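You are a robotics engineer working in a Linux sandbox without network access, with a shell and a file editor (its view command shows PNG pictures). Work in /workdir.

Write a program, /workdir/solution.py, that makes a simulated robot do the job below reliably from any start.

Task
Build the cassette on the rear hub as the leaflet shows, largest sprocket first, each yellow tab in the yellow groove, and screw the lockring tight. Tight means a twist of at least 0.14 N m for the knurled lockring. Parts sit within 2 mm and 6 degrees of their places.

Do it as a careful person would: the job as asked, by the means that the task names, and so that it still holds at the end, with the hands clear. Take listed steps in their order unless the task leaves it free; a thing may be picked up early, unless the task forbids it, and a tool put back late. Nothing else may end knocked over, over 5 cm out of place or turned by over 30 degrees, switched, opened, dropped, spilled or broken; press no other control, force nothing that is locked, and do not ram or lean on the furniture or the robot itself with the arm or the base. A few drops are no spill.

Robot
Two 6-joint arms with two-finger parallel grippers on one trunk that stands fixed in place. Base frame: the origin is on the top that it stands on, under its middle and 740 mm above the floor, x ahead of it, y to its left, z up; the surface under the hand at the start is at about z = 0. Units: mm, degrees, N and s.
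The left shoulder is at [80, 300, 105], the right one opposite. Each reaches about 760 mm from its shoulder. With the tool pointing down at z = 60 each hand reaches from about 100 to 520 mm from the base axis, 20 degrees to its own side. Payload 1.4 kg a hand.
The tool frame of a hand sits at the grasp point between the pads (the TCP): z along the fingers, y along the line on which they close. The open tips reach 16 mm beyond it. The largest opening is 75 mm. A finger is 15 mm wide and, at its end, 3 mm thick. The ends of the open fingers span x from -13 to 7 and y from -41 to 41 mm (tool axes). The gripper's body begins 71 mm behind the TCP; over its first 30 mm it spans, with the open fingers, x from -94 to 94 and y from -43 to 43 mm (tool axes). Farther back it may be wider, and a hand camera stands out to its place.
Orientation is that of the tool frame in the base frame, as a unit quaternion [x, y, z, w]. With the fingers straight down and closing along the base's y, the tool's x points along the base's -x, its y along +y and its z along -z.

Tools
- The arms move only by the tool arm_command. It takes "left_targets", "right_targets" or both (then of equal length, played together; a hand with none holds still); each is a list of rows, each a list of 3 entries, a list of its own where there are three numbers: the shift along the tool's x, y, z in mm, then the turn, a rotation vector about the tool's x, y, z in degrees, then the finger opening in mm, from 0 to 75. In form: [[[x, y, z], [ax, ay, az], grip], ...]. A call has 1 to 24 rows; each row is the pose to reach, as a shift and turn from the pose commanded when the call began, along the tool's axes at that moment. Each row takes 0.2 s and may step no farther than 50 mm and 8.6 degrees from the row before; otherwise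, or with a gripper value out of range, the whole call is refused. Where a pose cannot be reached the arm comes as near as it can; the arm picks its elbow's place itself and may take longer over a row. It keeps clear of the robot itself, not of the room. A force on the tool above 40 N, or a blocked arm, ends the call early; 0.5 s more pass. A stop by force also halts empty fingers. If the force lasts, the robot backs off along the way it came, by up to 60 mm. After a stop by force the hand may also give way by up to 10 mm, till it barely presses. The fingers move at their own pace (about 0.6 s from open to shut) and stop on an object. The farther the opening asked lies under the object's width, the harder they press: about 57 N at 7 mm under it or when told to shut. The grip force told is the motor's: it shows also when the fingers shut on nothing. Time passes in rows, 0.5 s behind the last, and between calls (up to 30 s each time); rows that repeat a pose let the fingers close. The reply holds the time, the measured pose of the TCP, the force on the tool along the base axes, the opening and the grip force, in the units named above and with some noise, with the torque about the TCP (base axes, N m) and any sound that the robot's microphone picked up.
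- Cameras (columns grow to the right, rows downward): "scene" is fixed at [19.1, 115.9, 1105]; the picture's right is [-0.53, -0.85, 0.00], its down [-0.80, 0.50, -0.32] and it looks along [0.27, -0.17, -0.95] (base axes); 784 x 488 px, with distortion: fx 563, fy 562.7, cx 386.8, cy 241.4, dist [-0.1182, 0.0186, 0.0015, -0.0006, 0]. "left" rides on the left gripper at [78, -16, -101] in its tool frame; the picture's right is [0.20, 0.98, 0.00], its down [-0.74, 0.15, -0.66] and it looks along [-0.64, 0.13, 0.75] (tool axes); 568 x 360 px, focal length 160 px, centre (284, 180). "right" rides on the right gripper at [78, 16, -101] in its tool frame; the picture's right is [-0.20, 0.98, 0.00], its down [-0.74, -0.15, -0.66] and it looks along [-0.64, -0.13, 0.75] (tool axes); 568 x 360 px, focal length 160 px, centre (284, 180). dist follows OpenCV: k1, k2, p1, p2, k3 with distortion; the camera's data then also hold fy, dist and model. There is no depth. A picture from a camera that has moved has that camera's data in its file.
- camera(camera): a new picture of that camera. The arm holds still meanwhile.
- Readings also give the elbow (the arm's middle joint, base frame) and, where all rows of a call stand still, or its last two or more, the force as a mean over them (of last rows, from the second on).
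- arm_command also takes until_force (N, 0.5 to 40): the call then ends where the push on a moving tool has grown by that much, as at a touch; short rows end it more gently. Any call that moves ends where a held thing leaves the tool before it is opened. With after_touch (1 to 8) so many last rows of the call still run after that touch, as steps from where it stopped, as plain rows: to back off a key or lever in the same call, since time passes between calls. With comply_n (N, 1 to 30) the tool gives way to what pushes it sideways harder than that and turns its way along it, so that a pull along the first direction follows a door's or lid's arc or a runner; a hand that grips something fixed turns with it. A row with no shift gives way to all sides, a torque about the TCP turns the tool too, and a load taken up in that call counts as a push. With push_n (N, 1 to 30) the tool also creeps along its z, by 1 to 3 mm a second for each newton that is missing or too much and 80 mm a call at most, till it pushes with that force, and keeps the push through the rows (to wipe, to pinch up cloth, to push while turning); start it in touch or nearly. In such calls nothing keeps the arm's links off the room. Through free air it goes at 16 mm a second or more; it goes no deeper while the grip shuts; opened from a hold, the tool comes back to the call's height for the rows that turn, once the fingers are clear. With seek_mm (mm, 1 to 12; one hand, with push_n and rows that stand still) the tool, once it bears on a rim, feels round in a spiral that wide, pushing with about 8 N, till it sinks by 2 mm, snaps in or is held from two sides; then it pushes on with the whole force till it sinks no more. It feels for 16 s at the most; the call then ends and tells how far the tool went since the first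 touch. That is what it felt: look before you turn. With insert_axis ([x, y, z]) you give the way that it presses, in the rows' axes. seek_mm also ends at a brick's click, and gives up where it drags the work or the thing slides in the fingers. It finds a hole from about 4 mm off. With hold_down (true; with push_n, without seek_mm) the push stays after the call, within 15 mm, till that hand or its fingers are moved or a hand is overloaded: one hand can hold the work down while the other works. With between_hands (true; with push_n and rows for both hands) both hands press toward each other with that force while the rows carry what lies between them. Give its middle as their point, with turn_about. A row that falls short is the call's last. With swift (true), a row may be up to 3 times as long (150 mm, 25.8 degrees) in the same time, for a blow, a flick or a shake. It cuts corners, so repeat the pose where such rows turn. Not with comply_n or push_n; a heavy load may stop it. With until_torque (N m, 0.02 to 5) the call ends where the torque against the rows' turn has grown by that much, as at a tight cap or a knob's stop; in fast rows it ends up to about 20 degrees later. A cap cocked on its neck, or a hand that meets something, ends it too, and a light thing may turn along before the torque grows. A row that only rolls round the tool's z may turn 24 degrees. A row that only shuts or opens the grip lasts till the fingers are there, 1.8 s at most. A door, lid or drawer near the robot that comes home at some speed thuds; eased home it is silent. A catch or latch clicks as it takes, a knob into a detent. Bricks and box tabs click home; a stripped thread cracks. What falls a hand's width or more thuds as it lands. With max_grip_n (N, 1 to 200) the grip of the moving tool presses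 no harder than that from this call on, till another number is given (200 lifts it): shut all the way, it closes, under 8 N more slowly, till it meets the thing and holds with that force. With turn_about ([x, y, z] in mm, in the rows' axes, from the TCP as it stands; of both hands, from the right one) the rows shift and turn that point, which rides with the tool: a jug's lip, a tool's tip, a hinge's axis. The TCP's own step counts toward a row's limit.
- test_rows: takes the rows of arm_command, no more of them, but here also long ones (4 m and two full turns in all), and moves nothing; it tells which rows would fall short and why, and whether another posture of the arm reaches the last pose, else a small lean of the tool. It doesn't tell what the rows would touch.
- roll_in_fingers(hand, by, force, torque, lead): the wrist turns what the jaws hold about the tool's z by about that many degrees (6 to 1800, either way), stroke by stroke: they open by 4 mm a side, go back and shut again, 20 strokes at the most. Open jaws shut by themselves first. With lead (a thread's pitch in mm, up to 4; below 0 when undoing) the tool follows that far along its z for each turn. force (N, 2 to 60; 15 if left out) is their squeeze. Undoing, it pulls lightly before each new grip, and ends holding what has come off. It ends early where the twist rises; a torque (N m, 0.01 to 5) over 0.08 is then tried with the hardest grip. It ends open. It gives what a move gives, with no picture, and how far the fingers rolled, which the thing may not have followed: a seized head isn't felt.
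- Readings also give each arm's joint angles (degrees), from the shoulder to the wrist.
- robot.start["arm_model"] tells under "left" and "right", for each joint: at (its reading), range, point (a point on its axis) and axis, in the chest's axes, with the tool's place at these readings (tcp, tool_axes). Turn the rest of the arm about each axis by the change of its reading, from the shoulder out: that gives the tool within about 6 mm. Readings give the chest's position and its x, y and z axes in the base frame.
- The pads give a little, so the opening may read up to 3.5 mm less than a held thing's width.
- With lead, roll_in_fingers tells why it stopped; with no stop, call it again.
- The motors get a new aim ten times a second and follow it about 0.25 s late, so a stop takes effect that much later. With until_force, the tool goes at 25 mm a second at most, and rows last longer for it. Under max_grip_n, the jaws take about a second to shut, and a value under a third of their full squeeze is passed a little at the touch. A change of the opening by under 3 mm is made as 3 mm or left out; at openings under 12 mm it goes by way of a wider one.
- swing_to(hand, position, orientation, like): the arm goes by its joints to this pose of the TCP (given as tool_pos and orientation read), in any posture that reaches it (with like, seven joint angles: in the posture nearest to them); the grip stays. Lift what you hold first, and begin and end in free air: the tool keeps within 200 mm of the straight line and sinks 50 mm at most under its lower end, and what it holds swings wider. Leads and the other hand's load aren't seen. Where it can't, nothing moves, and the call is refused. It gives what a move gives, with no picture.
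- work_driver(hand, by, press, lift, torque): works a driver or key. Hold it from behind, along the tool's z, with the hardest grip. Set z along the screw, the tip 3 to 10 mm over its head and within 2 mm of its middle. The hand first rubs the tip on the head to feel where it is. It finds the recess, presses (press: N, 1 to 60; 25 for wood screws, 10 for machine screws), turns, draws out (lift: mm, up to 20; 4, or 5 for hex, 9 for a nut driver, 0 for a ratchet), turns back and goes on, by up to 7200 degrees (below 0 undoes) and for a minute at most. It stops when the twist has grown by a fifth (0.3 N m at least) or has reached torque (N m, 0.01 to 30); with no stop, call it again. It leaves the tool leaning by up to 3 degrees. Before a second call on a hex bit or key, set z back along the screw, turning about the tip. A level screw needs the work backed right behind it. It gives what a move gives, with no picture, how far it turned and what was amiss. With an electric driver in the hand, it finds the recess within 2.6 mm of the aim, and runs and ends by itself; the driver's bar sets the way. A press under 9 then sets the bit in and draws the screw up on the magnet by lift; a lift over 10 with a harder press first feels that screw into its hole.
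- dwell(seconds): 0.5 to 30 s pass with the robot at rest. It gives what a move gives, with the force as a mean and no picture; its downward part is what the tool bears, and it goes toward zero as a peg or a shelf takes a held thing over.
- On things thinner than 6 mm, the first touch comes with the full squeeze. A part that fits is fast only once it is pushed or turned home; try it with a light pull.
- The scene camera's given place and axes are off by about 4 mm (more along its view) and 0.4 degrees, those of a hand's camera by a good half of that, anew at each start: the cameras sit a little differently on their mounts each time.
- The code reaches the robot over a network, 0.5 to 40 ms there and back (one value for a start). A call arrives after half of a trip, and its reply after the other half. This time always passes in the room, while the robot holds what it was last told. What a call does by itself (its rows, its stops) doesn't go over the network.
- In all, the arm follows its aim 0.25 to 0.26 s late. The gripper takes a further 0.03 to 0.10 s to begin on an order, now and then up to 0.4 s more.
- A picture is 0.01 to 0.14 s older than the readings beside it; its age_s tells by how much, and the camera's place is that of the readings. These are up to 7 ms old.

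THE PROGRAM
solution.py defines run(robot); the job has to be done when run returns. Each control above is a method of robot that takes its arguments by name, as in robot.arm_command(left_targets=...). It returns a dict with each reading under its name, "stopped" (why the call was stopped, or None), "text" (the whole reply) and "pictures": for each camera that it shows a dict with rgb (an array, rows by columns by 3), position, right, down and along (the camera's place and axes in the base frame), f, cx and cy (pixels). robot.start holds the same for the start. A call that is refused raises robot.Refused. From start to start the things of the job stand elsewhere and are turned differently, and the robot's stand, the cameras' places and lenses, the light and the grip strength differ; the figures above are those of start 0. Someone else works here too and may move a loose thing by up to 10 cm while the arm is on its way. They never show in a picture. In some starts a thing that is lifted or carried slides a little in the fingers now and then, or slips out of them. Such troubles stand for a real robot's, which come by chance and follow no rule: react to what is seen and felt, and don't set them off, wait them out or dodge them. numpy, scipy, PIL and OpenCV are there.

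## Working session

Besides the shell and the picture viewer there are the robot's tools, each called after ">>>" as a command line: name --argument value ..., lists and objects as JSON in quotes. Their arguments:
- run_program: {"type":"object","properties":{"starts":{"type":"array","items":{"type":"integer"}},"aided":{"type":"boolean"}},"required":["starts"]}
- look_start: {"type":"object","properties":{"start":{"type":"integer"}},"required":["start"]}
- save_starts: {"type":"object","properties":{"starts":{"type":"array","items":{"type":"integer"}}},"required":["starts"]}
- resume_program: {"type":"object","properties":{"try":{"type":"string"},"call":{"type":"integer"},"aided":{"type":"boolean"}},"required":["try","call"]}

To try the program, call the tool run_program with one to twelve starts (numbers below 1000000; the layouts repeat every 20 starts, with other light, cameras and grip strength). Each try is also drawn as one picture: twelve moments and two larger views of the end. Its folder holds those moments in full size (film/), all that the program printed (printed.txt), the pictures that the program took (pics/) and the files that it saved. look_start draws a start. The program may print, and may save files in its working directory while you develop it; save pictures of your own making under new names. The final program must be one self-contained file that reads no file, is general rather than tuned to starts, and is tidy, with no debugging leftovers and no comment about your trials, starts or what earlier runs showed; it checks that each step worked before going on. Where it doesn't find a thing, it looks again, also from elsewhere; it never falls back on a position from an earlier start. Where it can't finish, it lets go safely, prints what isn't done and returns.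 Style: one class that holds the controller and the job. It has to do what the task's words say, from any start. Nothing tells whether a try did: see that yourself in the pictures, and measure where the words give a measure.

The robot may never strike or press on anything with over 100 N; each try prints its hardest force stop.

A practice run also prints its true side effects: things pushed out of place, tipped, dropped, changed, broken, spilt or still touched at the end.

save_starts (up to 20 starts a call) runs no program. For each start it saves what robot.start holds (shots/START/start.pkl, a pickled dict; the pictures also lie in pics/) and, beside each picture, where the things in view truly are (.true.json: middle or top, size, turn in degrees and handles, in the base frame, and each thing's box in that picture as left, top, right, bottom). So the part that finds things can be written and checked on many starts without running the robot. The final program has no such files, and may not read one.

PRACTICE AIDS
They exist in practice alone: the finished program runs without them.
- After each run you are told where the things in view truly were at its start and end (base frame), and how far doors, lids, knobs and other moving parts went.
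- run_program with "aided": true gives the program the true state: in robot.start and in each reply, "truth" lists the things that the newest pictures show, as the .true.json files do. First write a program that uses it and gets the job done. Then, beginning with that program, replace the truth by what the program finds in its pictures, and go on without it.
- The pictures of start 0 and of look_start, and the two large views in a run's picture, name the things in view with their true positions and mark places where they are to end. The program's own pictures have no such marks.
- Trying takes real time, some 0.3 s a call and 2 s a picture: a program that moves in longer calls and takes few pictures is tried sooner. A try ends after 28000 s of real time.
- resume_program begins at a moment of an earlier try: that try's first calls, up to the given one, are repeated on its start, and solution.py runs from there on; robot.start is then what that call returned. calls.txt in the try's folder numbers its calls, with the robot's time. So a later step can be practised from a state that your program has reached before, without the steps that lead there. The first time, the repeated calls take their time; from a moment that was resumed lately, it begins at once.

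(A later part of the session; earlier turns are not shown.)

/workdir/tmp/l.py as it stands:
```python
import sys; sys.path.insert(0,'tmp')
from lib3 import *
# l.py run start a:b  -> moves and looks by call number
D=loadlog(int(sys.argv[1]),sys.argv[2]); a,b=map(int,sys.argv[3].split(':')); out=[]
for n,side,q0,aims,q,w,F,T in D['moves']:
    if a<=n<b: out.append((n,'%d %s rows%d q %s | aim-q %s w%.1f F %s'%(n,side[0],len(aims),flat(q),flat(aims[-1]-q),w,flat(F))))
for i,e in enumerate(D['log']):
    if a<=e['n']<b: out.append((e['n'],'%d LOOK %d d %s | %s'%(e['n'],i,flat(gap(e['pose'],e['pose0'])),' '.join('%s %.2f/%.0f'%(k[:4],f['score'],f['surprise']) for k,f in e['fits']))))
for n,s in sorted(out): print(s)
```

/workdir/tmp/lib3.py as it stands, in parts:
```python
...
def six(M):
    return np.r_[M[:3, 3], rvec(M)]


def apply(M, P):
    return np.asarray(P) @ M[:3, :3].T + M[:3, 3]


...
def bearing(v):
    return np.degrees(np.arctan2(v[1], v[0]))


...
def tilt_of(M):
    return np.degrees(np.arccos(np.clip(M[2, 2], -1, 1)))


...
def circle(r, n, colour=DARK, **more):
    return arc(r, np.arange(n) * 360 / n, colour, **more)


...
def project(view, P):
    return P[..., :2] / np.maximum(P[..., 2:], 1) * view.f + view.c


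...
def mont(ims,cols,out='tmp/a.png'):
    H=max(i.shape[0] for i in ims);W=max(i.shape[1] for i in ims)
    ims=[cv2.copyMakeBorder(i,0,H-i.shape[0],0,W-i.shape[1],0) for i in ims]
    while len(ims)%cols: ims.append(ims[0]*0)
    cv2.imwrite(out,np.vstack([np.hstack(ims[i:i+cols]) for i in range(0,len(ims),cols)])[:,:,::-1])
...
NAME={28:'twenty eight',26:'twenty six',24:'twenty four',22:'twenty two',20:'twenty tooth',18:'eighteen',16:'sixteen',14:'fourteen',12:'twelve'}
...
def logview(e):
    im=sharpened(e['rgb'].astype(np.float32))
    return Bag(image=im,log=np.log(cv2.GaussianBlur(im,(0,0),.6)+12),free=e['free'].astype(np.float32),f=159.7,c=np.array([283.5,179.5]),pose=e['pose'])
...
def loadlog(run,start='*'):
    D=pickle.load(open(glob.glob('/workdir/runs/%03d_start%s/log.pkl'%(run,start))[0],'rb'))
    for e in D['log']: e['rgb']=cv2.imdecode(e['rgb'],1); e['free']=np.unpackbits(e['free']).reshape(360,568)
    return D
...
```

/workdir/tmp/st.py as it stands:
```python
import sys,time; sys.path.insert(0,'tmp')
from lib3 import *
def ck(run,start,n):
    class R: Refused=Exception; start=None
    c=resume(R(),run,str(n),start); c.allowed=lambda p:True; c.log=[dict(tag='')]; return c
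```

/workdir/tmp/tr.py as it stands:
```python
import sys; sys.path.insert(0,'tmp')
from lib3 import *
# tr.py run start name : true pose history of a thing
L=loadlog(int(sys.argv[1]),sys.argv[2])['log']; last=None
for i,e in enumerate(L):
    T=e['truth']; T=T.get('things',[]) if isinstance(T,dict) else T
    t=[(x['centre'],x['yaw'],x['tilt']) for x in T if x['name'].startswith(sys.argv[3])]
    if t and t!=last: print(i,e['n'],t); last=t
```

View /workdir/tmp/a.png

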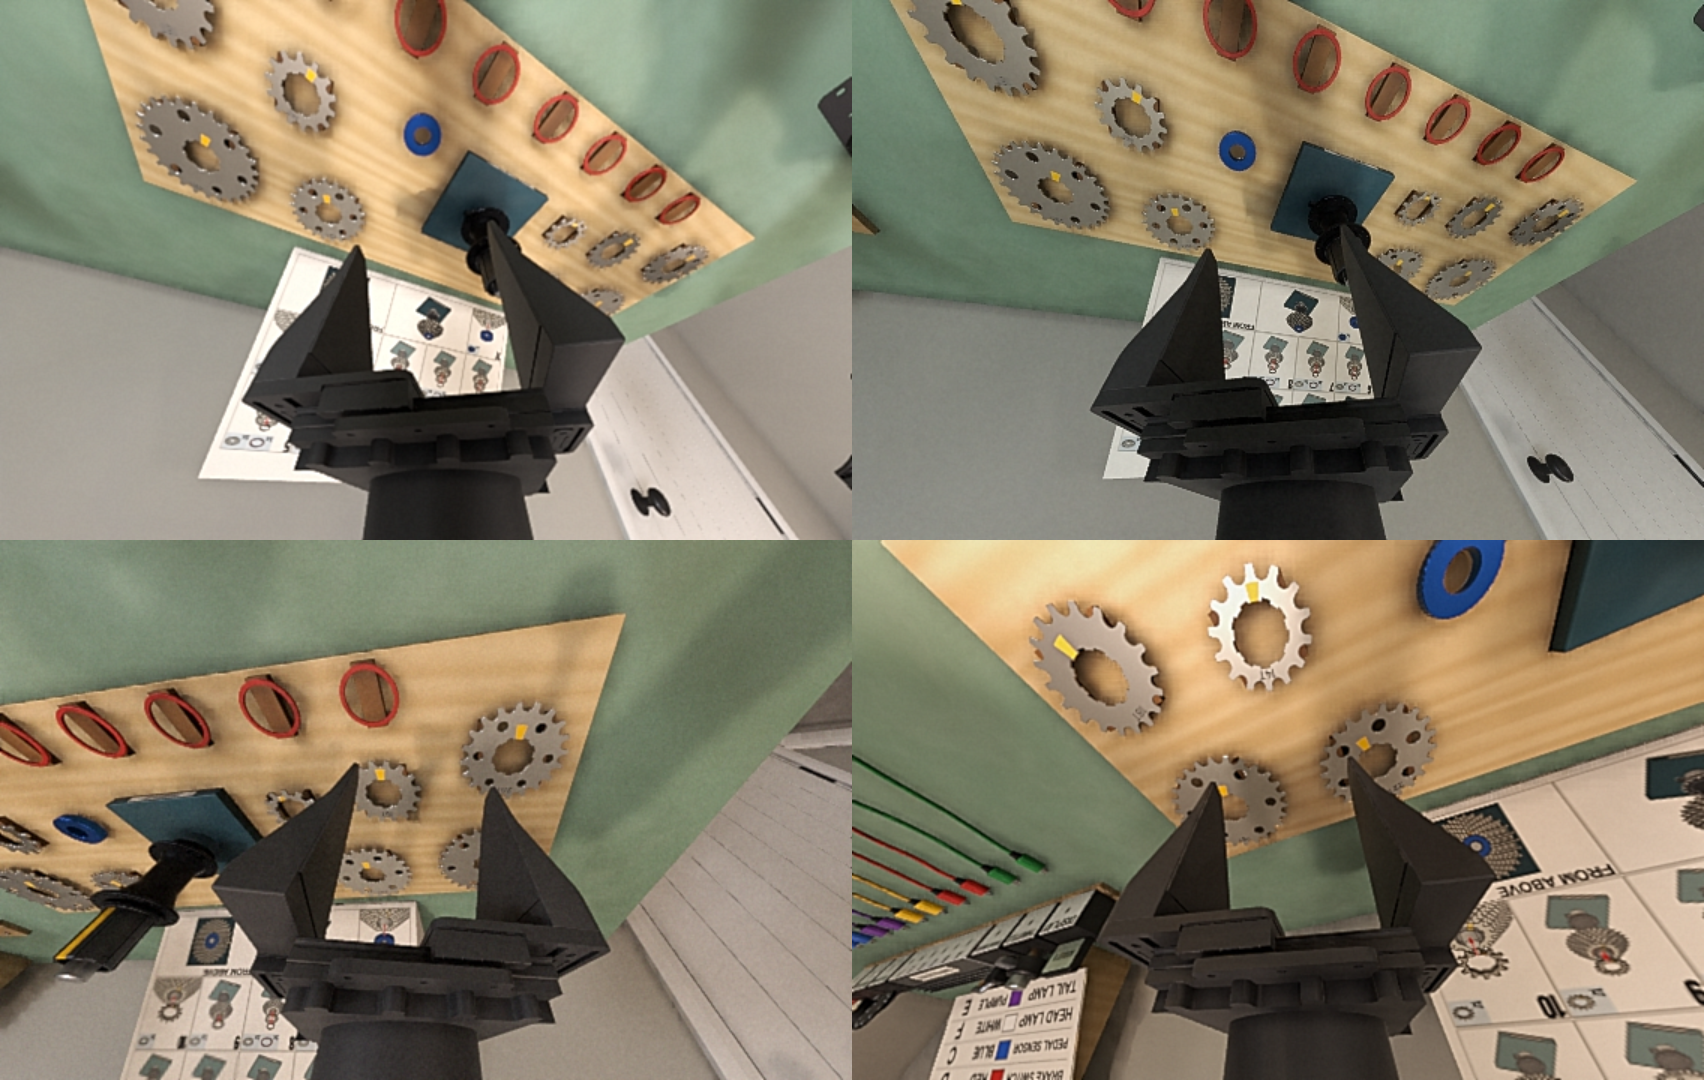

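```bash
cd /workdir; python3 tmp/l.py 54 105 50:76; python3 tmp/tr.py 54 105 'twenty eight' | head -20; echo; python3 tmp/l.py 54 106 412:432;  python3 tmp/tr.py 54 106 'eighteen' | head -30; cat tmp/s.py
```

```text
50 l rows3 q 3.8 23.5 97.8 44.9 71.4 -54.9 | aim-q 0.5 -0.9 0.2 0.0 0.5 0.2 w56.0 F 0.4 -0.6 0.3
51 l rows3 q 3.8 23.5 97.7 44.9 71.7 -54.9 | aim-q 0.0 -1.0 0.3 -0.0 0.2 -0.0 w56.0 F 1.0 0.3 0.0
52 l rows3 q 3.8 23.5 97.8 45.0 71.2 -55.0 | aim-q 0.1 -0.9 0.2 -0.1 -0.1 0.1 w56.0 F 0.6 0.4 -0.8
53 l rows1 q 3.7 23.4 98.1 44.6 71.2 -54.8 | aim-q 0.1 -0.2 -0.1 0.3 0.0 -0.2 w56.0 F 0.7 0.5 -0.1
54 l rows3 q 3.6 23.0 98.5 44.6 71.4 -54.9 | aim-q 0.1 -0.7 -0.1 0.0 0.6 0.1 w56.0 F 1.0 -0.1 -1.1
55 l rows1 q 3.6 23.0 98.5 44.7 71.3 -55.0 | aim-q 0.1 -0.2 0.2 -0.2 0.2 0.1 w56.0 F 1.8 -0.1 0.5
56 l rows3 q 3.6 22.7 98.6 44.2 71.5 -54.8 | aim-q 0.1 -0.7 0.2 -0.5 0.4 0.5 w56.0 F 1.8 -0.9 0.5
57 l rows1 q 3.6 22.7 98.6 44.2 71.6 -54.8 | aim-q -0.0 -0.2 0.2 -0.1 0.0 -0.0 w56.0 F 0.3 -0.8 0.3
58 l rows6 q 3.6 22.7 98.6 44.3 71.6 -54.8 | aim-q -0.0 -0.2 0.2 -0.1 0.0 0.0 w41.9 F 0.8 0.3 -0.3
59 LOOK 12 d -0.3 0.5 -0.4 -0.1 0.1 0.2 | 28-t 0.95/1 16-t 0.88/0 24-t 0.66/0
60 l rows4 q 3.6 22.2 97.0 47.4 71.5 -54.9 | aim-q 0.0 -1.1 -0.8 0.4 0.1 0.1 w41.9 F -1.2 -0.3 -2.0
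61 l rows20 q 48.5 35.6 44.7 71.5 83.8 -19.4 | aim-q 0.4 1.2 -1.3 0.1 0.3 -0.0 w41.9 F 0.9 0.1 -0.4
62 l rows6 q 56.6 34.7 48.2 68.5 103.9 -20.5 | aim-q 0.3 -0.9 -0.3 -0.6 0.5 -0.5 w41.9 F 1.2 -1.6 0.0
63 LOOK 13 d -4.1 -3.4 -4.0 0.8 -0.1 -0.5 | held 0.77/1 slid 0.77/0 hub 0.84/1 18-t 0.71/0
64 l rows3 q 55.4 33.0 51.9 65.5 104.0 -20.7 | aim-q -0.2 -1.0 -0.1 -1.0 0.4 -0.3 w41.9 F 1.1 -2.1 0.9
65 l rows2 q 56.2 32.2 54.5 63.1 104.4 -20.1 | aim-q 0.3 -1.2 0.2 -1.2 0.2 0.2 w41.9 F 2.7 -4.0 1.1
66 LOOK 14 d 0.6 0.4 -0.2 0.0 -0.1 -0.0 | held 0.80/0 slid 0.80/0 hub 1.00/0 18-t 0.73/0 spac 0.96/1
67 l rows1 q 56.3 32.1 55.0 62.6 104.4 -20.2 | aim-q -0.1 0.1 -1.1 0.0 -0.0 0.0 w41.9 F 1.6 -1.7 0.5
68 l rows3 q 56.2 32.0 54.9 62.7 103.9 -20.2 | aim-q 0.1 -1.2 -0.4 -0.5 0.0 0.3 w41.9 F 0.7 -1.3 -0.5
69 l rows3 q 56.2 32.0 54.7 62.8 104.2 -20.1 | aim-q 0.0 -1.3 -0.4 -0.6 0.4 0.3 w41.9 F 0.0 0.6 -1.3
70 l rows1 q 56.2 32.1 54.7 62.7 104.1 -20.1 | aim-q 0.1 -0.2 -0.6 -0.4 0.2 -0.0 w41.9 F 0.2 -0.4 -0.3
71 l rows4 q 56.1 32.7 54.8 62.4 104.1 -20.2 | aim-q 0.2 0.9 -0.7 -0.2 0.2 0.1 w41.9 F -2.3 3.8 -2.3
72 l rows4 q 55.7 33.4 54.2 63.0 104.2 -20.4 | aim-q -1.3 0.7 0.9 -0.6 1.8 -1.0 w41.9 F -1.9 -1.9 5.3
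73 l rows8 q 55.3 31.4 57.2 61.1 103.3 -21.1 | aim-q -1.2 -0.5 -0.4 -0.0 1.9 -1.8 w41.9 F -2.7 -1.4 -1.2
75 l rows6 q 54.6 35.6 43.1 70.1 104.9 -22.2 | aim-q 0.4 -1.4 0.3 -0.5 0.3 -0.2 w33.0 F -0.1 0.5 -1.0
0 4 [([425.0, 235.0, 17.0], -82.0, 0)]
13 63 [([342.0, -83.0, 157.0], -90.0, 20)]
14 66 [([347.0, -83.0, 148.0], -89.0, 20)]
15 79 [([369.0, -73.0, 127.0], -68.0, 68)]
16 84 [([369.0, -73.0, 127.0], -66.0, 68)]
19 96 [([368.0, -73.0, 127.0], -69.0, 67)]
24 113 [([368.0, -73.0, 127.0], -71.0, 66)]
25 116 [([368.0, -73.0, 127.0], -71.0, 67)]
37 164 [([404.0, -70.0, 60.0], -81.0, 60)]
39 174 [([404.0, -71.0, 60.0], -78.0, 59)]
41 180 [([404.0, -71.0, 59.0], -78.0, 59)]
43 204 [([404.0, -71.0, 59.0], -79.0, 59)]
44 206 [([404.0, -71.0, 59.0], -80.0, 59)]
51 246 [([405.0, -71.0, 59.0], -80.0, 59)]
55 294 [([405.0, -71.0, 59.0], -79.0, 58)]
77 393 [([406.0, -71.0, 59.0], -79.0, 58)]
78 395 [([406.0, -71.0, 58.0], -79.0, 58)]
79 417 [([406.0, -71.0, 58.0], -79.0, 57)]
87 458 [([407.0, -71.0, 58.0], -78.0, 57)]

412 LOOK 99 d -0.6 -0.2 0.0 -0.1 0.1 -0.2 | 18-t 0.94/7 spac 0.92/1 spac 0.97/2
413 r rows4 q -27.4 5.9 116.1 54.2 77.9 -67.9 | aim-q 0.2 -1.0 -0.4 -0.0 -0.0 0.2 w21.6 F 0.0 -0.1 -2.2
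414 r rows21 q 33.4 20.1 65.8 81.2 90.3 0.4 | aim-q 0.4 -1.4 1.2 -1.1 0.5 0.4 w21.6 F 0.8 0.2 0.6
415 r rows6 q 42.9 23.9 61.8 85.6 111.3 6.0 | aim-q 0.6 0.2 -0.1 -0.0 1.0 0.4 w21.6 F -0.5 -1.5 -1.7
416 LOOK 100 d 0.8 0.5 -2.2 -0.7 -0.2 0.2 | held 0.78/0 slid 0.78/0 20-t 0.54/0 12-t 0.99/0 16-t 0.93/0 28-t 0.93/0 hub 0.76/0
417 r rows4 q 43.3 22.0 67.0 81.7 111.4 6.1 | aim-q 0.4 -1.1 0.7 -0.7 0.8 0.5 w21.6 F 1.3 0.1 0.2
418 r rows2 q 43.6 20.9 69.9 80.0 111.4 6.6 | aim-q 0.5 -1.5 1.4 -1.3 0.9 0.6 w21.6 F 2.6 2.0 1.2
419 LOOK 101 d -0.7 0.7 0.6 -0.1 -0.0 0.3 | held 0.76/0 slid 0.76/0 20-t 0.40/1 hub 1.00/1 12-t 0.99/0 28-t 0.92/0 16-t 0.91/0
420 r rows3 q 43.0 20.8 70.4 79.5 111.5 6.9 | aim-q -0.2 0.5 -0.0 -0.1 0.4 0.5 w21.6 F -0.8 -0.5 -1.9
421 r rows1 q 43.2 20.8 70.4 79.4 111.5 7.0 | aim-q -0.0 -0.4 0.5 -0.4 0.5 0.0 w21.6 F 0.9 1.5 0.2
422 r rows4 q 43.2 21.4 70.6 79.1 111.6 7.1 | aim-q 0.1 0.6 0.2 -0.2 0.4 0.1 w21.6 F -1.1 -0.6 0.3
423 r rows4 q 42.5 21.5 70.9 78.5 111.3 6.4 | aim-q -0.9 0.4 1.4 1.0 2.3 -0.7 w21.6 F -0.8 3.4 3.0
424 r rows8 q 42.2 22.3 69.9 79.4 110.9 7.2 | aim-q -0.8 0.6 0.0 0.3 3.1 0.4 w21.6 F -2.5 0.8 0.7
425 r rows5 q 42.3 21.5 71.4 78.1 110.8 6.4 | aim-q -0.9 -0.8 0.7 0.4 2.8 -1.0 w21.6 F -2.2 2.3 0.2
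426 r rows6 q 35.9 18.2 75.0 73.9 97.7 2.1 | aim-q -0.7 -0.6 0.9 -0.1 1.7 -0.6 w21.6 F 0.8 3.9 3.9
427 LOOK 102 d -1.0 1.6 0.6 0.2 -0.0 0.3 | held 0.75/1 slid 0.75/0 20-t 0.47/1 hub 1.00/1 28-t 0.89/1 12-t 0.98/1 16-t 0.89/0
428 r rows4 q 35.8 18.0 75.2 73.8 98.5 2.0 | aim-q -0.6 -0.4 0.7 -0.0 0.9 -0.6 w30.6 F 1.0 2.6 2.2
429 r rows5 q 35.9 19.0 69.3 78.7 98.5 2.1 | aim-q 0.0 0.4 -0.1 -0.1 0.5 0.0 w30.6 F -1.6 -0.7 -1.0
430 LOOK 103 d 0.0 -0.5 0.4 -0.1 -0.1 -0.1 | 20-t 0.40/1 hub 0.65/1 12-t 0.98/0 28-t 0.91/0 16-t 0.90/0 spac 0.16/0
431 r rows5 q 35.9 21.0 61.3 84.7 98.5 2.1 | aim-q 0.1 0.2 0.4 -0.4 0.5 0.2 w30.6 F -1.2 -1.4 -1.2
0 4 [([295.0, -415.0, 17.0], -78.0, 0)]
99 412 [([298.0, -414.0, 17.0], -82.0, 0)]
100 416 [([351.0, -78.0, 168.0], -91.0, 21)]
101 419 [([345.0, -77.0, 151.0], -91.0, 20)]
102 427 [([351.0, -80.0, 144.0], -90.0, 7)]
103 430 [([354.0, -82.0, 141.0], -93.0, 25)]
107 449 [([355.0, -82.0, 140.0], -97.0, 22)]
108 471 [([355.0, -82.0, 141.0], -95.0, 16)]
109 473 [([356.0, -82.0, 139.0], -96.0, 21)]
110 476 [([356.0, -82.0, 140.0], -96.0, 16)]
111 478 [([356.0, -82.0, 140.0], -94.0, 12)]
112 481 [([356.0, -82.0, 140.0], -95.0, 15)]
113 483 [([356.0, -82.0, 141.0], -94.0, 9)]
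114 486 [([356.0, -82.0, 141.0], -94.0, 4)]
115 491 [([354.0, -86.0, 139.0], -96.0, 22)]
118 500 [([359.0, -82.0, 143.0], -95.0, 28)]
123 551 [([354.0, -80.0, 141.0], -85.0, 25)]
125 575 [([355.0, -79.0, 141.0], -85.0, 25)]
127 588 [([356.0, -77.0, 140.0], -84.0, 29)]
128 590 [([354.0, -78.0, 140.0], -71.0, 28)]
130 595 [([356.0, -78.0, 139.0], -71.0, 22)]
135 612 [([356.0, -77.0, 140.0], -70.0, 23)]
138 633 [([355.0, -78.0, 139.0], -72.0, 22)]
140 657 [([355.0, -78.0, 139.0], -73.0, 22)]
142 681 [([356.0, -78.0, 140.0], -75.0, 23)]
144 705 [([356.0, -82.0, 140.0], -59.0, 22)]
149 736 [([356.0, -81.0, 139.0], -59.0, 22)]
151 760 [([355.0, -69.0, 142.0], -66.0, 33)]
153 765 [([354.0, -71.0, 143.0], -66.0, 28)]
159 802 [([352.0, -70.0, 143.0], -65.0, 29)]
import sys; sys.path.insert(0,'tmp')
from lib3 import *
# s.py run start idx,idx|a:b|tagprefix [scale] [box] [cols]
L=loadlog(int(sys.argv[1]),sys.argv[2])['log']; A=sys.argv[3:]
ids=range(*map(int,A[0].split(':'))) if ':' in A[0] else [i for i,e in enumerate(L) if e['tag'].startswith(A[0])] if A[0][0].isalpha() else [int(i) for i in A[0].split(',')]
sc=float(A[1]) if len(A)>1 else 2; b=[int(x) for x in (A[2] if len(A)>2 else '170,50,400,240').split(',')]
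ims=[]
for i in ids:
    if i>=len(L): break
    im=cv2.resize(L[i]['rgb'][b[1]:b[3],b[0]:b[2]],None,fx=sc,fy=sc,interpolation=cv2.INTER_CUBIC); im=(255*(im/255)**.75).astype(np.uint8); cv2.putText(im,'%d %s'%(i,L[i]['tag']),(3,14),0,.5,(255,0,255),1); ims.append(im)
mont(ims,int(A[3]) if len(A)>3 else 4)
```

```bash
cd /workdir; grep -a "18 r14,-60" runs/054_start106/log.txt | cut -c1-300; cat > tmp/q3.py <<'E'
from st import *
for st in (100,102,103,104,105,106,107,109,113,118,101):
    D=loadlog(54,st); L=D['log']
    for i,e in enumerate(L[:-1]):
        if e.get('held') and e['held'][:2].isdigit() and int(e['held'][:2])>=18 and L[i+1]['tag'].startswith('rel'):
            M=e['pose']@inv(e['mount'])@e['hold']; H=e['things'][0][1]; c=M[:3,3]-M[:3,2]*.9
            T=e['truth']; T=T['things'] if isinstance(T,dict) else T
            t=[x for x in T if x['name'].startswith(NAME[int(e['held'][:2])])]
            rel=six(inv(H)@M); cam=apply(inv(H),e['pose'][:3,3])
            print(st,i,e['held'][:2],e['side'][0],'bel z %.1f tilt %.1f'%(c[2],tilt_of(M)),'true',[(x['centre'][2],x['tilt']) for x in t],'hubz %.1f'%H[2,3],'rel',rel[:2].round(1),'cam az %.0f'%bearing(cam),' '.join('%s %.2f'%(k[:2],f['score']) for k,f in e['fits'] if k!='slid'))
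E
python3 tmp/q3.py
```

```text
#396 18 r14,-60; g -1.3 p1.8; level -0.8 -0.9 0.9 -1.9 7.0; hooked -0.8 -0.9 0.9 -1.9 7.0 0.1 p1.8; rel 103 0.31 -0.5 TRUE [([354.0, -82.0, 141.0], -93.0, 25)] want 127.5
100 14 28 l bel z 141.6 tilt 6.7 true [(142.0, 7)] hubz 140.8 rel [-0.4  0.6] cam az -78 he 0.58 hu 0.92
100 32 26 r bel z 142.2 tilt 6.2 true [(142.0, 6)] hubz 140.9 rel [-0. -0.] cam az 37 he 0.64 28 0.84 22 0.95 hu 1.00 16 0.87 lo 1.00 12 0.99
100 58 24 r bel z 142.3 tilt 6.0 true [(142.0, 6)] hubz 140.9 rel [-0.1 -0.1] cam az -15 he 0.69 26 0.77 12 0.99 28 0.93 hu 1.00 22 0.84 lo 1.00
100 75 22 r bel z 142.9 tilt 6.9 true [(143.0, 7)] hubz 140.9 rel [-0.2  0.2] cam az 33 he 0.75 24 0.49 hu 1.00 28 0.92 12 0.98 16 0.88 lo 1.00
100 92 20 r bel z 142.2 tilt 6.4 true [(142.0, 7)] hubz 141.0 rel [ 0.4 -0.2] cam az 74 he 0.71 22 0.95 28 0.98 hu 0.92
100 109 18 r bel z 142.9 tilt 5.8 true [(143.0, 6)] hubz 141.0 rel [-0.3  0.3] cam az 33 he 0.78 20 0.40 hu 1.00 28 0.95 12 0.98 lo 1.00 16 0.88
102 22 28 l bel z 142.3 tilt 6.8 true [(143.0, 7)] hubz 140.8 rel [0.4 0.2] cam az 12 he 0.69 22 0.77 hu 1.00 lo 1.00 24 0.79 12 0.97 14 0.83
102 47 26 r bel z 143.6 tilt 6.8 true [(143.0, 7)] hubz 140.9 rel [0.5 0.9] cam az 77 he 0.69 28 0.75 hu 1.00
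102 63 24 l bel z 142.8 tilt 7.0 true [(143.0, 7)] hubz 140.9 rel [0.2 0. ] cam az -73 he 0.69 26 0.78 hu 1.00 28 0.92
102 86 22 r bel z 142.7 tilt 7.6 true [(143.0, 8)] hubz 140.9 rel [0.1 0.2] cam az -8 he 0.71 24 0.78 12 0.94 hu 1.00 16 0.89 lo 1.00 28 0.82
102 102 20 l bel z 142.4 tilt 6.9 true [(143.0, 7)] hubz 140.9 rel [ 0.2 -0. ] cam az 47 he 0.69 22 0.54 hu 1.00 28 0.94 16 0.74 12 0.89
102 125 18 r bel z 143.2 tilt 7.6 true [(143.0, 8)] hubz 140.9 rel [0.1 0.2] cam az -5 he 0.76 20 0.83 12 0.95 28 0.83 lo 1.00 16 0.92 hu 1.00
103 15 28 l bel z 142.4 tilt 5.6 true [(143.0, 6)] hubz 140.8 rel [-0.2 -1. ] cam az -76 he 0.64 hu 0.89
104 14 28 l bel z 141.8 tilt 7.5 true [(142.0, 8)] hubz 140.8 rel [-0.1  0.4] cam az -76 he 0.84 hu 1.00
104 30 26 r bel z 143.5 tilt 7.1 true [(143.0, 7)] hubz 140.9 rel [ 0.2 -0.1] cam az 76 he 0.71 28 0.86 hu 1.00
104 46 24 l bel z 141.8 tilt 6.3 true [(143.0, 7)] hubz 141.0 rel [0.1 0.1] cam az -76 he 0.77 26 0.74 hu 1.00 28 0.95
104 63 22 r bel z 142.8 tilt 6.0 true [(143.0, 7)] hubz 141.0 rel [0.1 0.3] cam az 76 he 0.79 24 0.54 hu 1.00 28 0.90
104 79 20 l bel z 142.4 tilt 6.6 true [(143.0, 7)] hubz 141.0 rel [ 0.3 -0.3] cam az -73 he 0.73 22 0.56 hu 1.00 28 0.96 14 0.64
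104 95 18 r bel z 141.9 tilt 6.6 true [(142.0, 7)] hubz 141.0 rel [ 0.1 -0.1] cam az 69 he 0.84 20 0.53 hu 1.00 28 0.96 16 0.73
105 14 28 l bel z 148.3 tilt 20.2 true [(148.0, 20)] hubz 140.8 rel [2.7 2.6] cam az -63 he 0.80 hu 1.00 18 0.73 sp 0.96
106 16 28 l bel z 143.1 tilt 6.1 true [(143.0, 7)] hubz 140.8 rel [-0.3 -1. ] cam az -77 he 0.72 hu 0.97
106 32 26 r bel z 143.0 tilt 6.2 true [(143.0, 7)] hubz 140.9 rel [-0.3 -0. ] cam az 34 he 0.67 28 0.89 22 0.92 hu 1.00 12 0.97 16 0.90 20 0.73
106 51 24 l bel z 142.8 tilt 5.4 true [(143.0, 6)] hubz 141.0 rel [0.1 0. ] cam az -75 he 0.83 26 0.93 28 0.96 hu 1.00 18 0.70
106 67 22 r bel z 142.5 tilt 7.2 true [(143.0, 7)] hubz 140.9 rel [-0.1  0.1] cam az 32 he 0.75 24 0.52 hu 1.00 28 0.92 12 0.97 16 0.88 20 0.74
106 86 20 l bel z 142.9 tilt 6.5 true [(143.0, 7)] hubz 141.0 rel [ 0.6 -0.1] cam az -71 he 0.79 22 0.94 28 0.94 hu 0.96 18 0.73
106 102 18 r bel z 142.8 tilt 7.3 true [(144.0, 7)] hubz 141.0 rel [-1.1  0.1] cam az 34 he 0.75 20 0.47 hu 1.00 28 0.89 12 0.98 16 0.89
106 173 18 l bel z 142.7 tilt 9.0 true [(144.0, 9)] hubz 140.9 rel [0.5 0.1] cam az -114 he 0.65 20 0.90 28 0.84 hu 0.36
107 17 28 l bel z 142.5 tilt 6.4 true [(143.0, 7)] hubz 140.8 rel [ 0.3 -0.9] cam az -78 he 0.61 hu 0.91
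107 37 26 r bel z 142.9 tilt 6.8 true [(143.0, 7)] hubz 140.9 rel [-0.1 -0.1] cam az 36 he 0.58 28 0.92 22 0.88 hu 1.00 12 0.94 16 0.88 20 0.70
107 53 24 l bel z 143.1 tilt 7.4 true [(143.0, 7)] hubz 140.9 rel [ 0.4 -0.5] cam az -77 he 0.79 26 0.87 28 0.91 hu 0.97 18 0.71
107 69 22 r bel z 142.0 tilt 7.0 true [(142.0, 7)] hubz 141.0 rel [-0.1 -0.2] cam az 34 he 0.64 24 0.53 hu 1.00 28 0.89 12 0.94 16 0.88 20 0.71
107 85 20 l bel z 142.8 tilt 7.1 true [(143.0, 7)] hubz 141.0 rel [ 0.6 -0.4] cam az -73 he 0.73 22 0.89 28 0.91 hu 1.00 18 0.73
107 130 18 r bel z 142.4 tilt 7.0 true [(143.0, 7)] hubz 141.1 rel [-0.5 -0. ] cam az 30 he 0.74 20 0.41 hu 0.99 28 0.85 12 0.95 16 0.90
109 16 28 l bel z 142.8 tilt 6.8 true [(142.0, 7)] hubz 140.9 rel [ 0.3 -0.5] cam az -80 he 0.86 hu 1.00
109 41 26 r bel z 142.3 tilt 6.7 true [(143.0, 7)] hubz 140.9 rel [ 0.1 -0. ] cam az 74 he 0.73 28 0.85 hu 0.99
109 57 24 l bel z 142.6 tilt 7.0 true [(143.0, 7)] hubz 141.0 rel [0.2 0.1] cam az -75 he 0.74 26 0.83 hu 1.00 28 0.96
109 73 22 r bel z 142.6 tilt 6.9 true [(143.0, 7)] hubz 141.0 rel [0.3 0. ] cam az 72 he 0.73 24 0.64 hu 1.00 28 0.92 16 0.73
109 89 20 l bel z 142.5 tilt 5.9 true [(143.0, 6)] hubz 141.0 rel [ 0.2 -0.6] cam az -73 he 0.68 22 0.73 hu 1.00 28 0.97 14 0.67
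109 105 18 r bel z 142.0 tilt 7.7 true [(143.0, 8)] hubz 141.0 rel [-0.2  0.3] cam az -48 he 0.75 20 0.78 hu 1.00 28 0.87 14 0.75 lo 0.97
113 14 28 r bel z 142.1 tilt 5.2 true [(142.0, 5)] hubz 140.8 rel [-0.6  0.1] cam az 39 he 0.66 22 0.92 hu 0.89 12 0.98 16 0.84 20 0.73
113 31 26 r bel z 143.0 tilt 6.9 true [(143.0, 7)] hubz 140.9 rel [-0.3 -0. ] cam az 34 he 0.60 28 0.88 22 0.87 hu 1.00 12 0.96 16 0.83 20 0.77
113 48 24 r bel z 142.6 tilt 6.9 true [(143.0, 7)] hubz 140.9 rel [-0.1 -0.1] cam az 74 he 0.68 26 0.47 hu 1.00 28 0.94
113 74 22 r bel z 141.5 tilt 5.2 true [(142.0, 6)] hubz 140.9 rel [-0.2  0.1] cam az -53 he 0.68 24 0.70 hu 1.00 28 0.73 lo 1.00 14 0.78 18 0.69
113 97 20 r bel z 142.6 tilt 6.5 true [(143.0, 7)] hubz 140.9 rel [-0.   0.2] cam az 70 he 0.67 22 0.47 hu 1.00 28 0.94 16 0.69
113 121 18 r bel z 142.5 tilt 7.7 true [(142.0, 8)] hubz 140.9 rel [0.1 0.2] cam az -86 he 0.77 20 0.72 hu 1.00 28 0.77
118 15 28 l bel z 142.0 tilt 6.9 true [(143.0, 7)] hubz 140.8 rel [-0.3  0.1] cam az -76 he 0.86 hu 0.98
118 31 26 r bel z 142.7 tilt 7.2 true [(143.0, 7)] hubz 140.9 rel [0.5 0. ] cam az 75 he 0.67 28 0.86 hu 1.00
118 47 24 l bel z 142.7 tilt 7.0 true [(143.0, 7)] hubz 140.9 rel [0.2 0.2] cam az -74 he 0.75 26 0.75 hu 1.00 28 0.92
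118 63 22 r bel z 142.4 tilt 6.8 true [(142.0, 7)] hubz 140.9 rel [ 0.2 -0. ] cam az 72 he 0.72 24 0.61 hu 1.00 28 0.90 16 0.62
118 79 20 l bel z 142.5 tilt 6.3 true [(143.0, 6)] hubz 141.0 rel [0.2 0. ] cam az -74 he 0.74 22 0.60 hu 1.00 28 0.95 14 0.66
118 95 18 r bel z 142.1 tilt 7.4 true [(143.0, 7)] hubz 141.0 rel [-0.4  0.4] cam az -49 he 0.81 20 0.73 hu 1.00 28 0.91 lo 1.00 14 0.72
101 21 28 l bel z 142.1 tilt 4.9 true [(142.0, 5)] hubz 140.8 rel [-0.3 -0.3] cam az -80 he 0.92 hu 1.00 18 0.69
101 63 24 l bel z 143.6 tilt 5.7 true [(144.0, 6)] hubz 141.1 rel [0.5 2.8] cam az -74 he 0.85 26 0.76 hu 0.22 28 0.27 18 0.57 hu 1.00 28 0.99 18 0.69 26 0.21
```

```bash
cd /workdir; cat > tmp/q4.py <<'E'
from st import *
ims=[]
for st,i in ((106,102),(107,130),(100,109),(106,67)):
    e=loadlog(54,st)['log'][i]; v=logview(e); M=inv(e['mount'])@e['hold']; H=inv(e['pose'])@e['things'][0][1]
    c=project(v,H[:3,3]).astype(int); sc=9; r=48
    im=(255*(e['rgb'][c[1]-r:c[1]+r,c[0]-r:c[0]+r]/255)**.6).astype(np.uint8); im=cv2.resize(im,None,fx=sc,fy=sc,interpolation=cv2.INTER_CUBIC)
    for T,rows,col in ((H,circle(8.5,24,z=7.3),(0,255,0)),(H,circle(17.4,36),(0,255,255)),(M,circle(17.4,36),(255,0,255))):
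        for u in project(v,apply(T,rows[:,:3])): cv2.circle(im,tuple(((u-c+r+.5)*sc-.5).round().astype(int).tolist()),1,col,-1)
    ims.append(im)
mont(ims,2)
E
python3 tmp/q4.py
```

```text
(no output)
```

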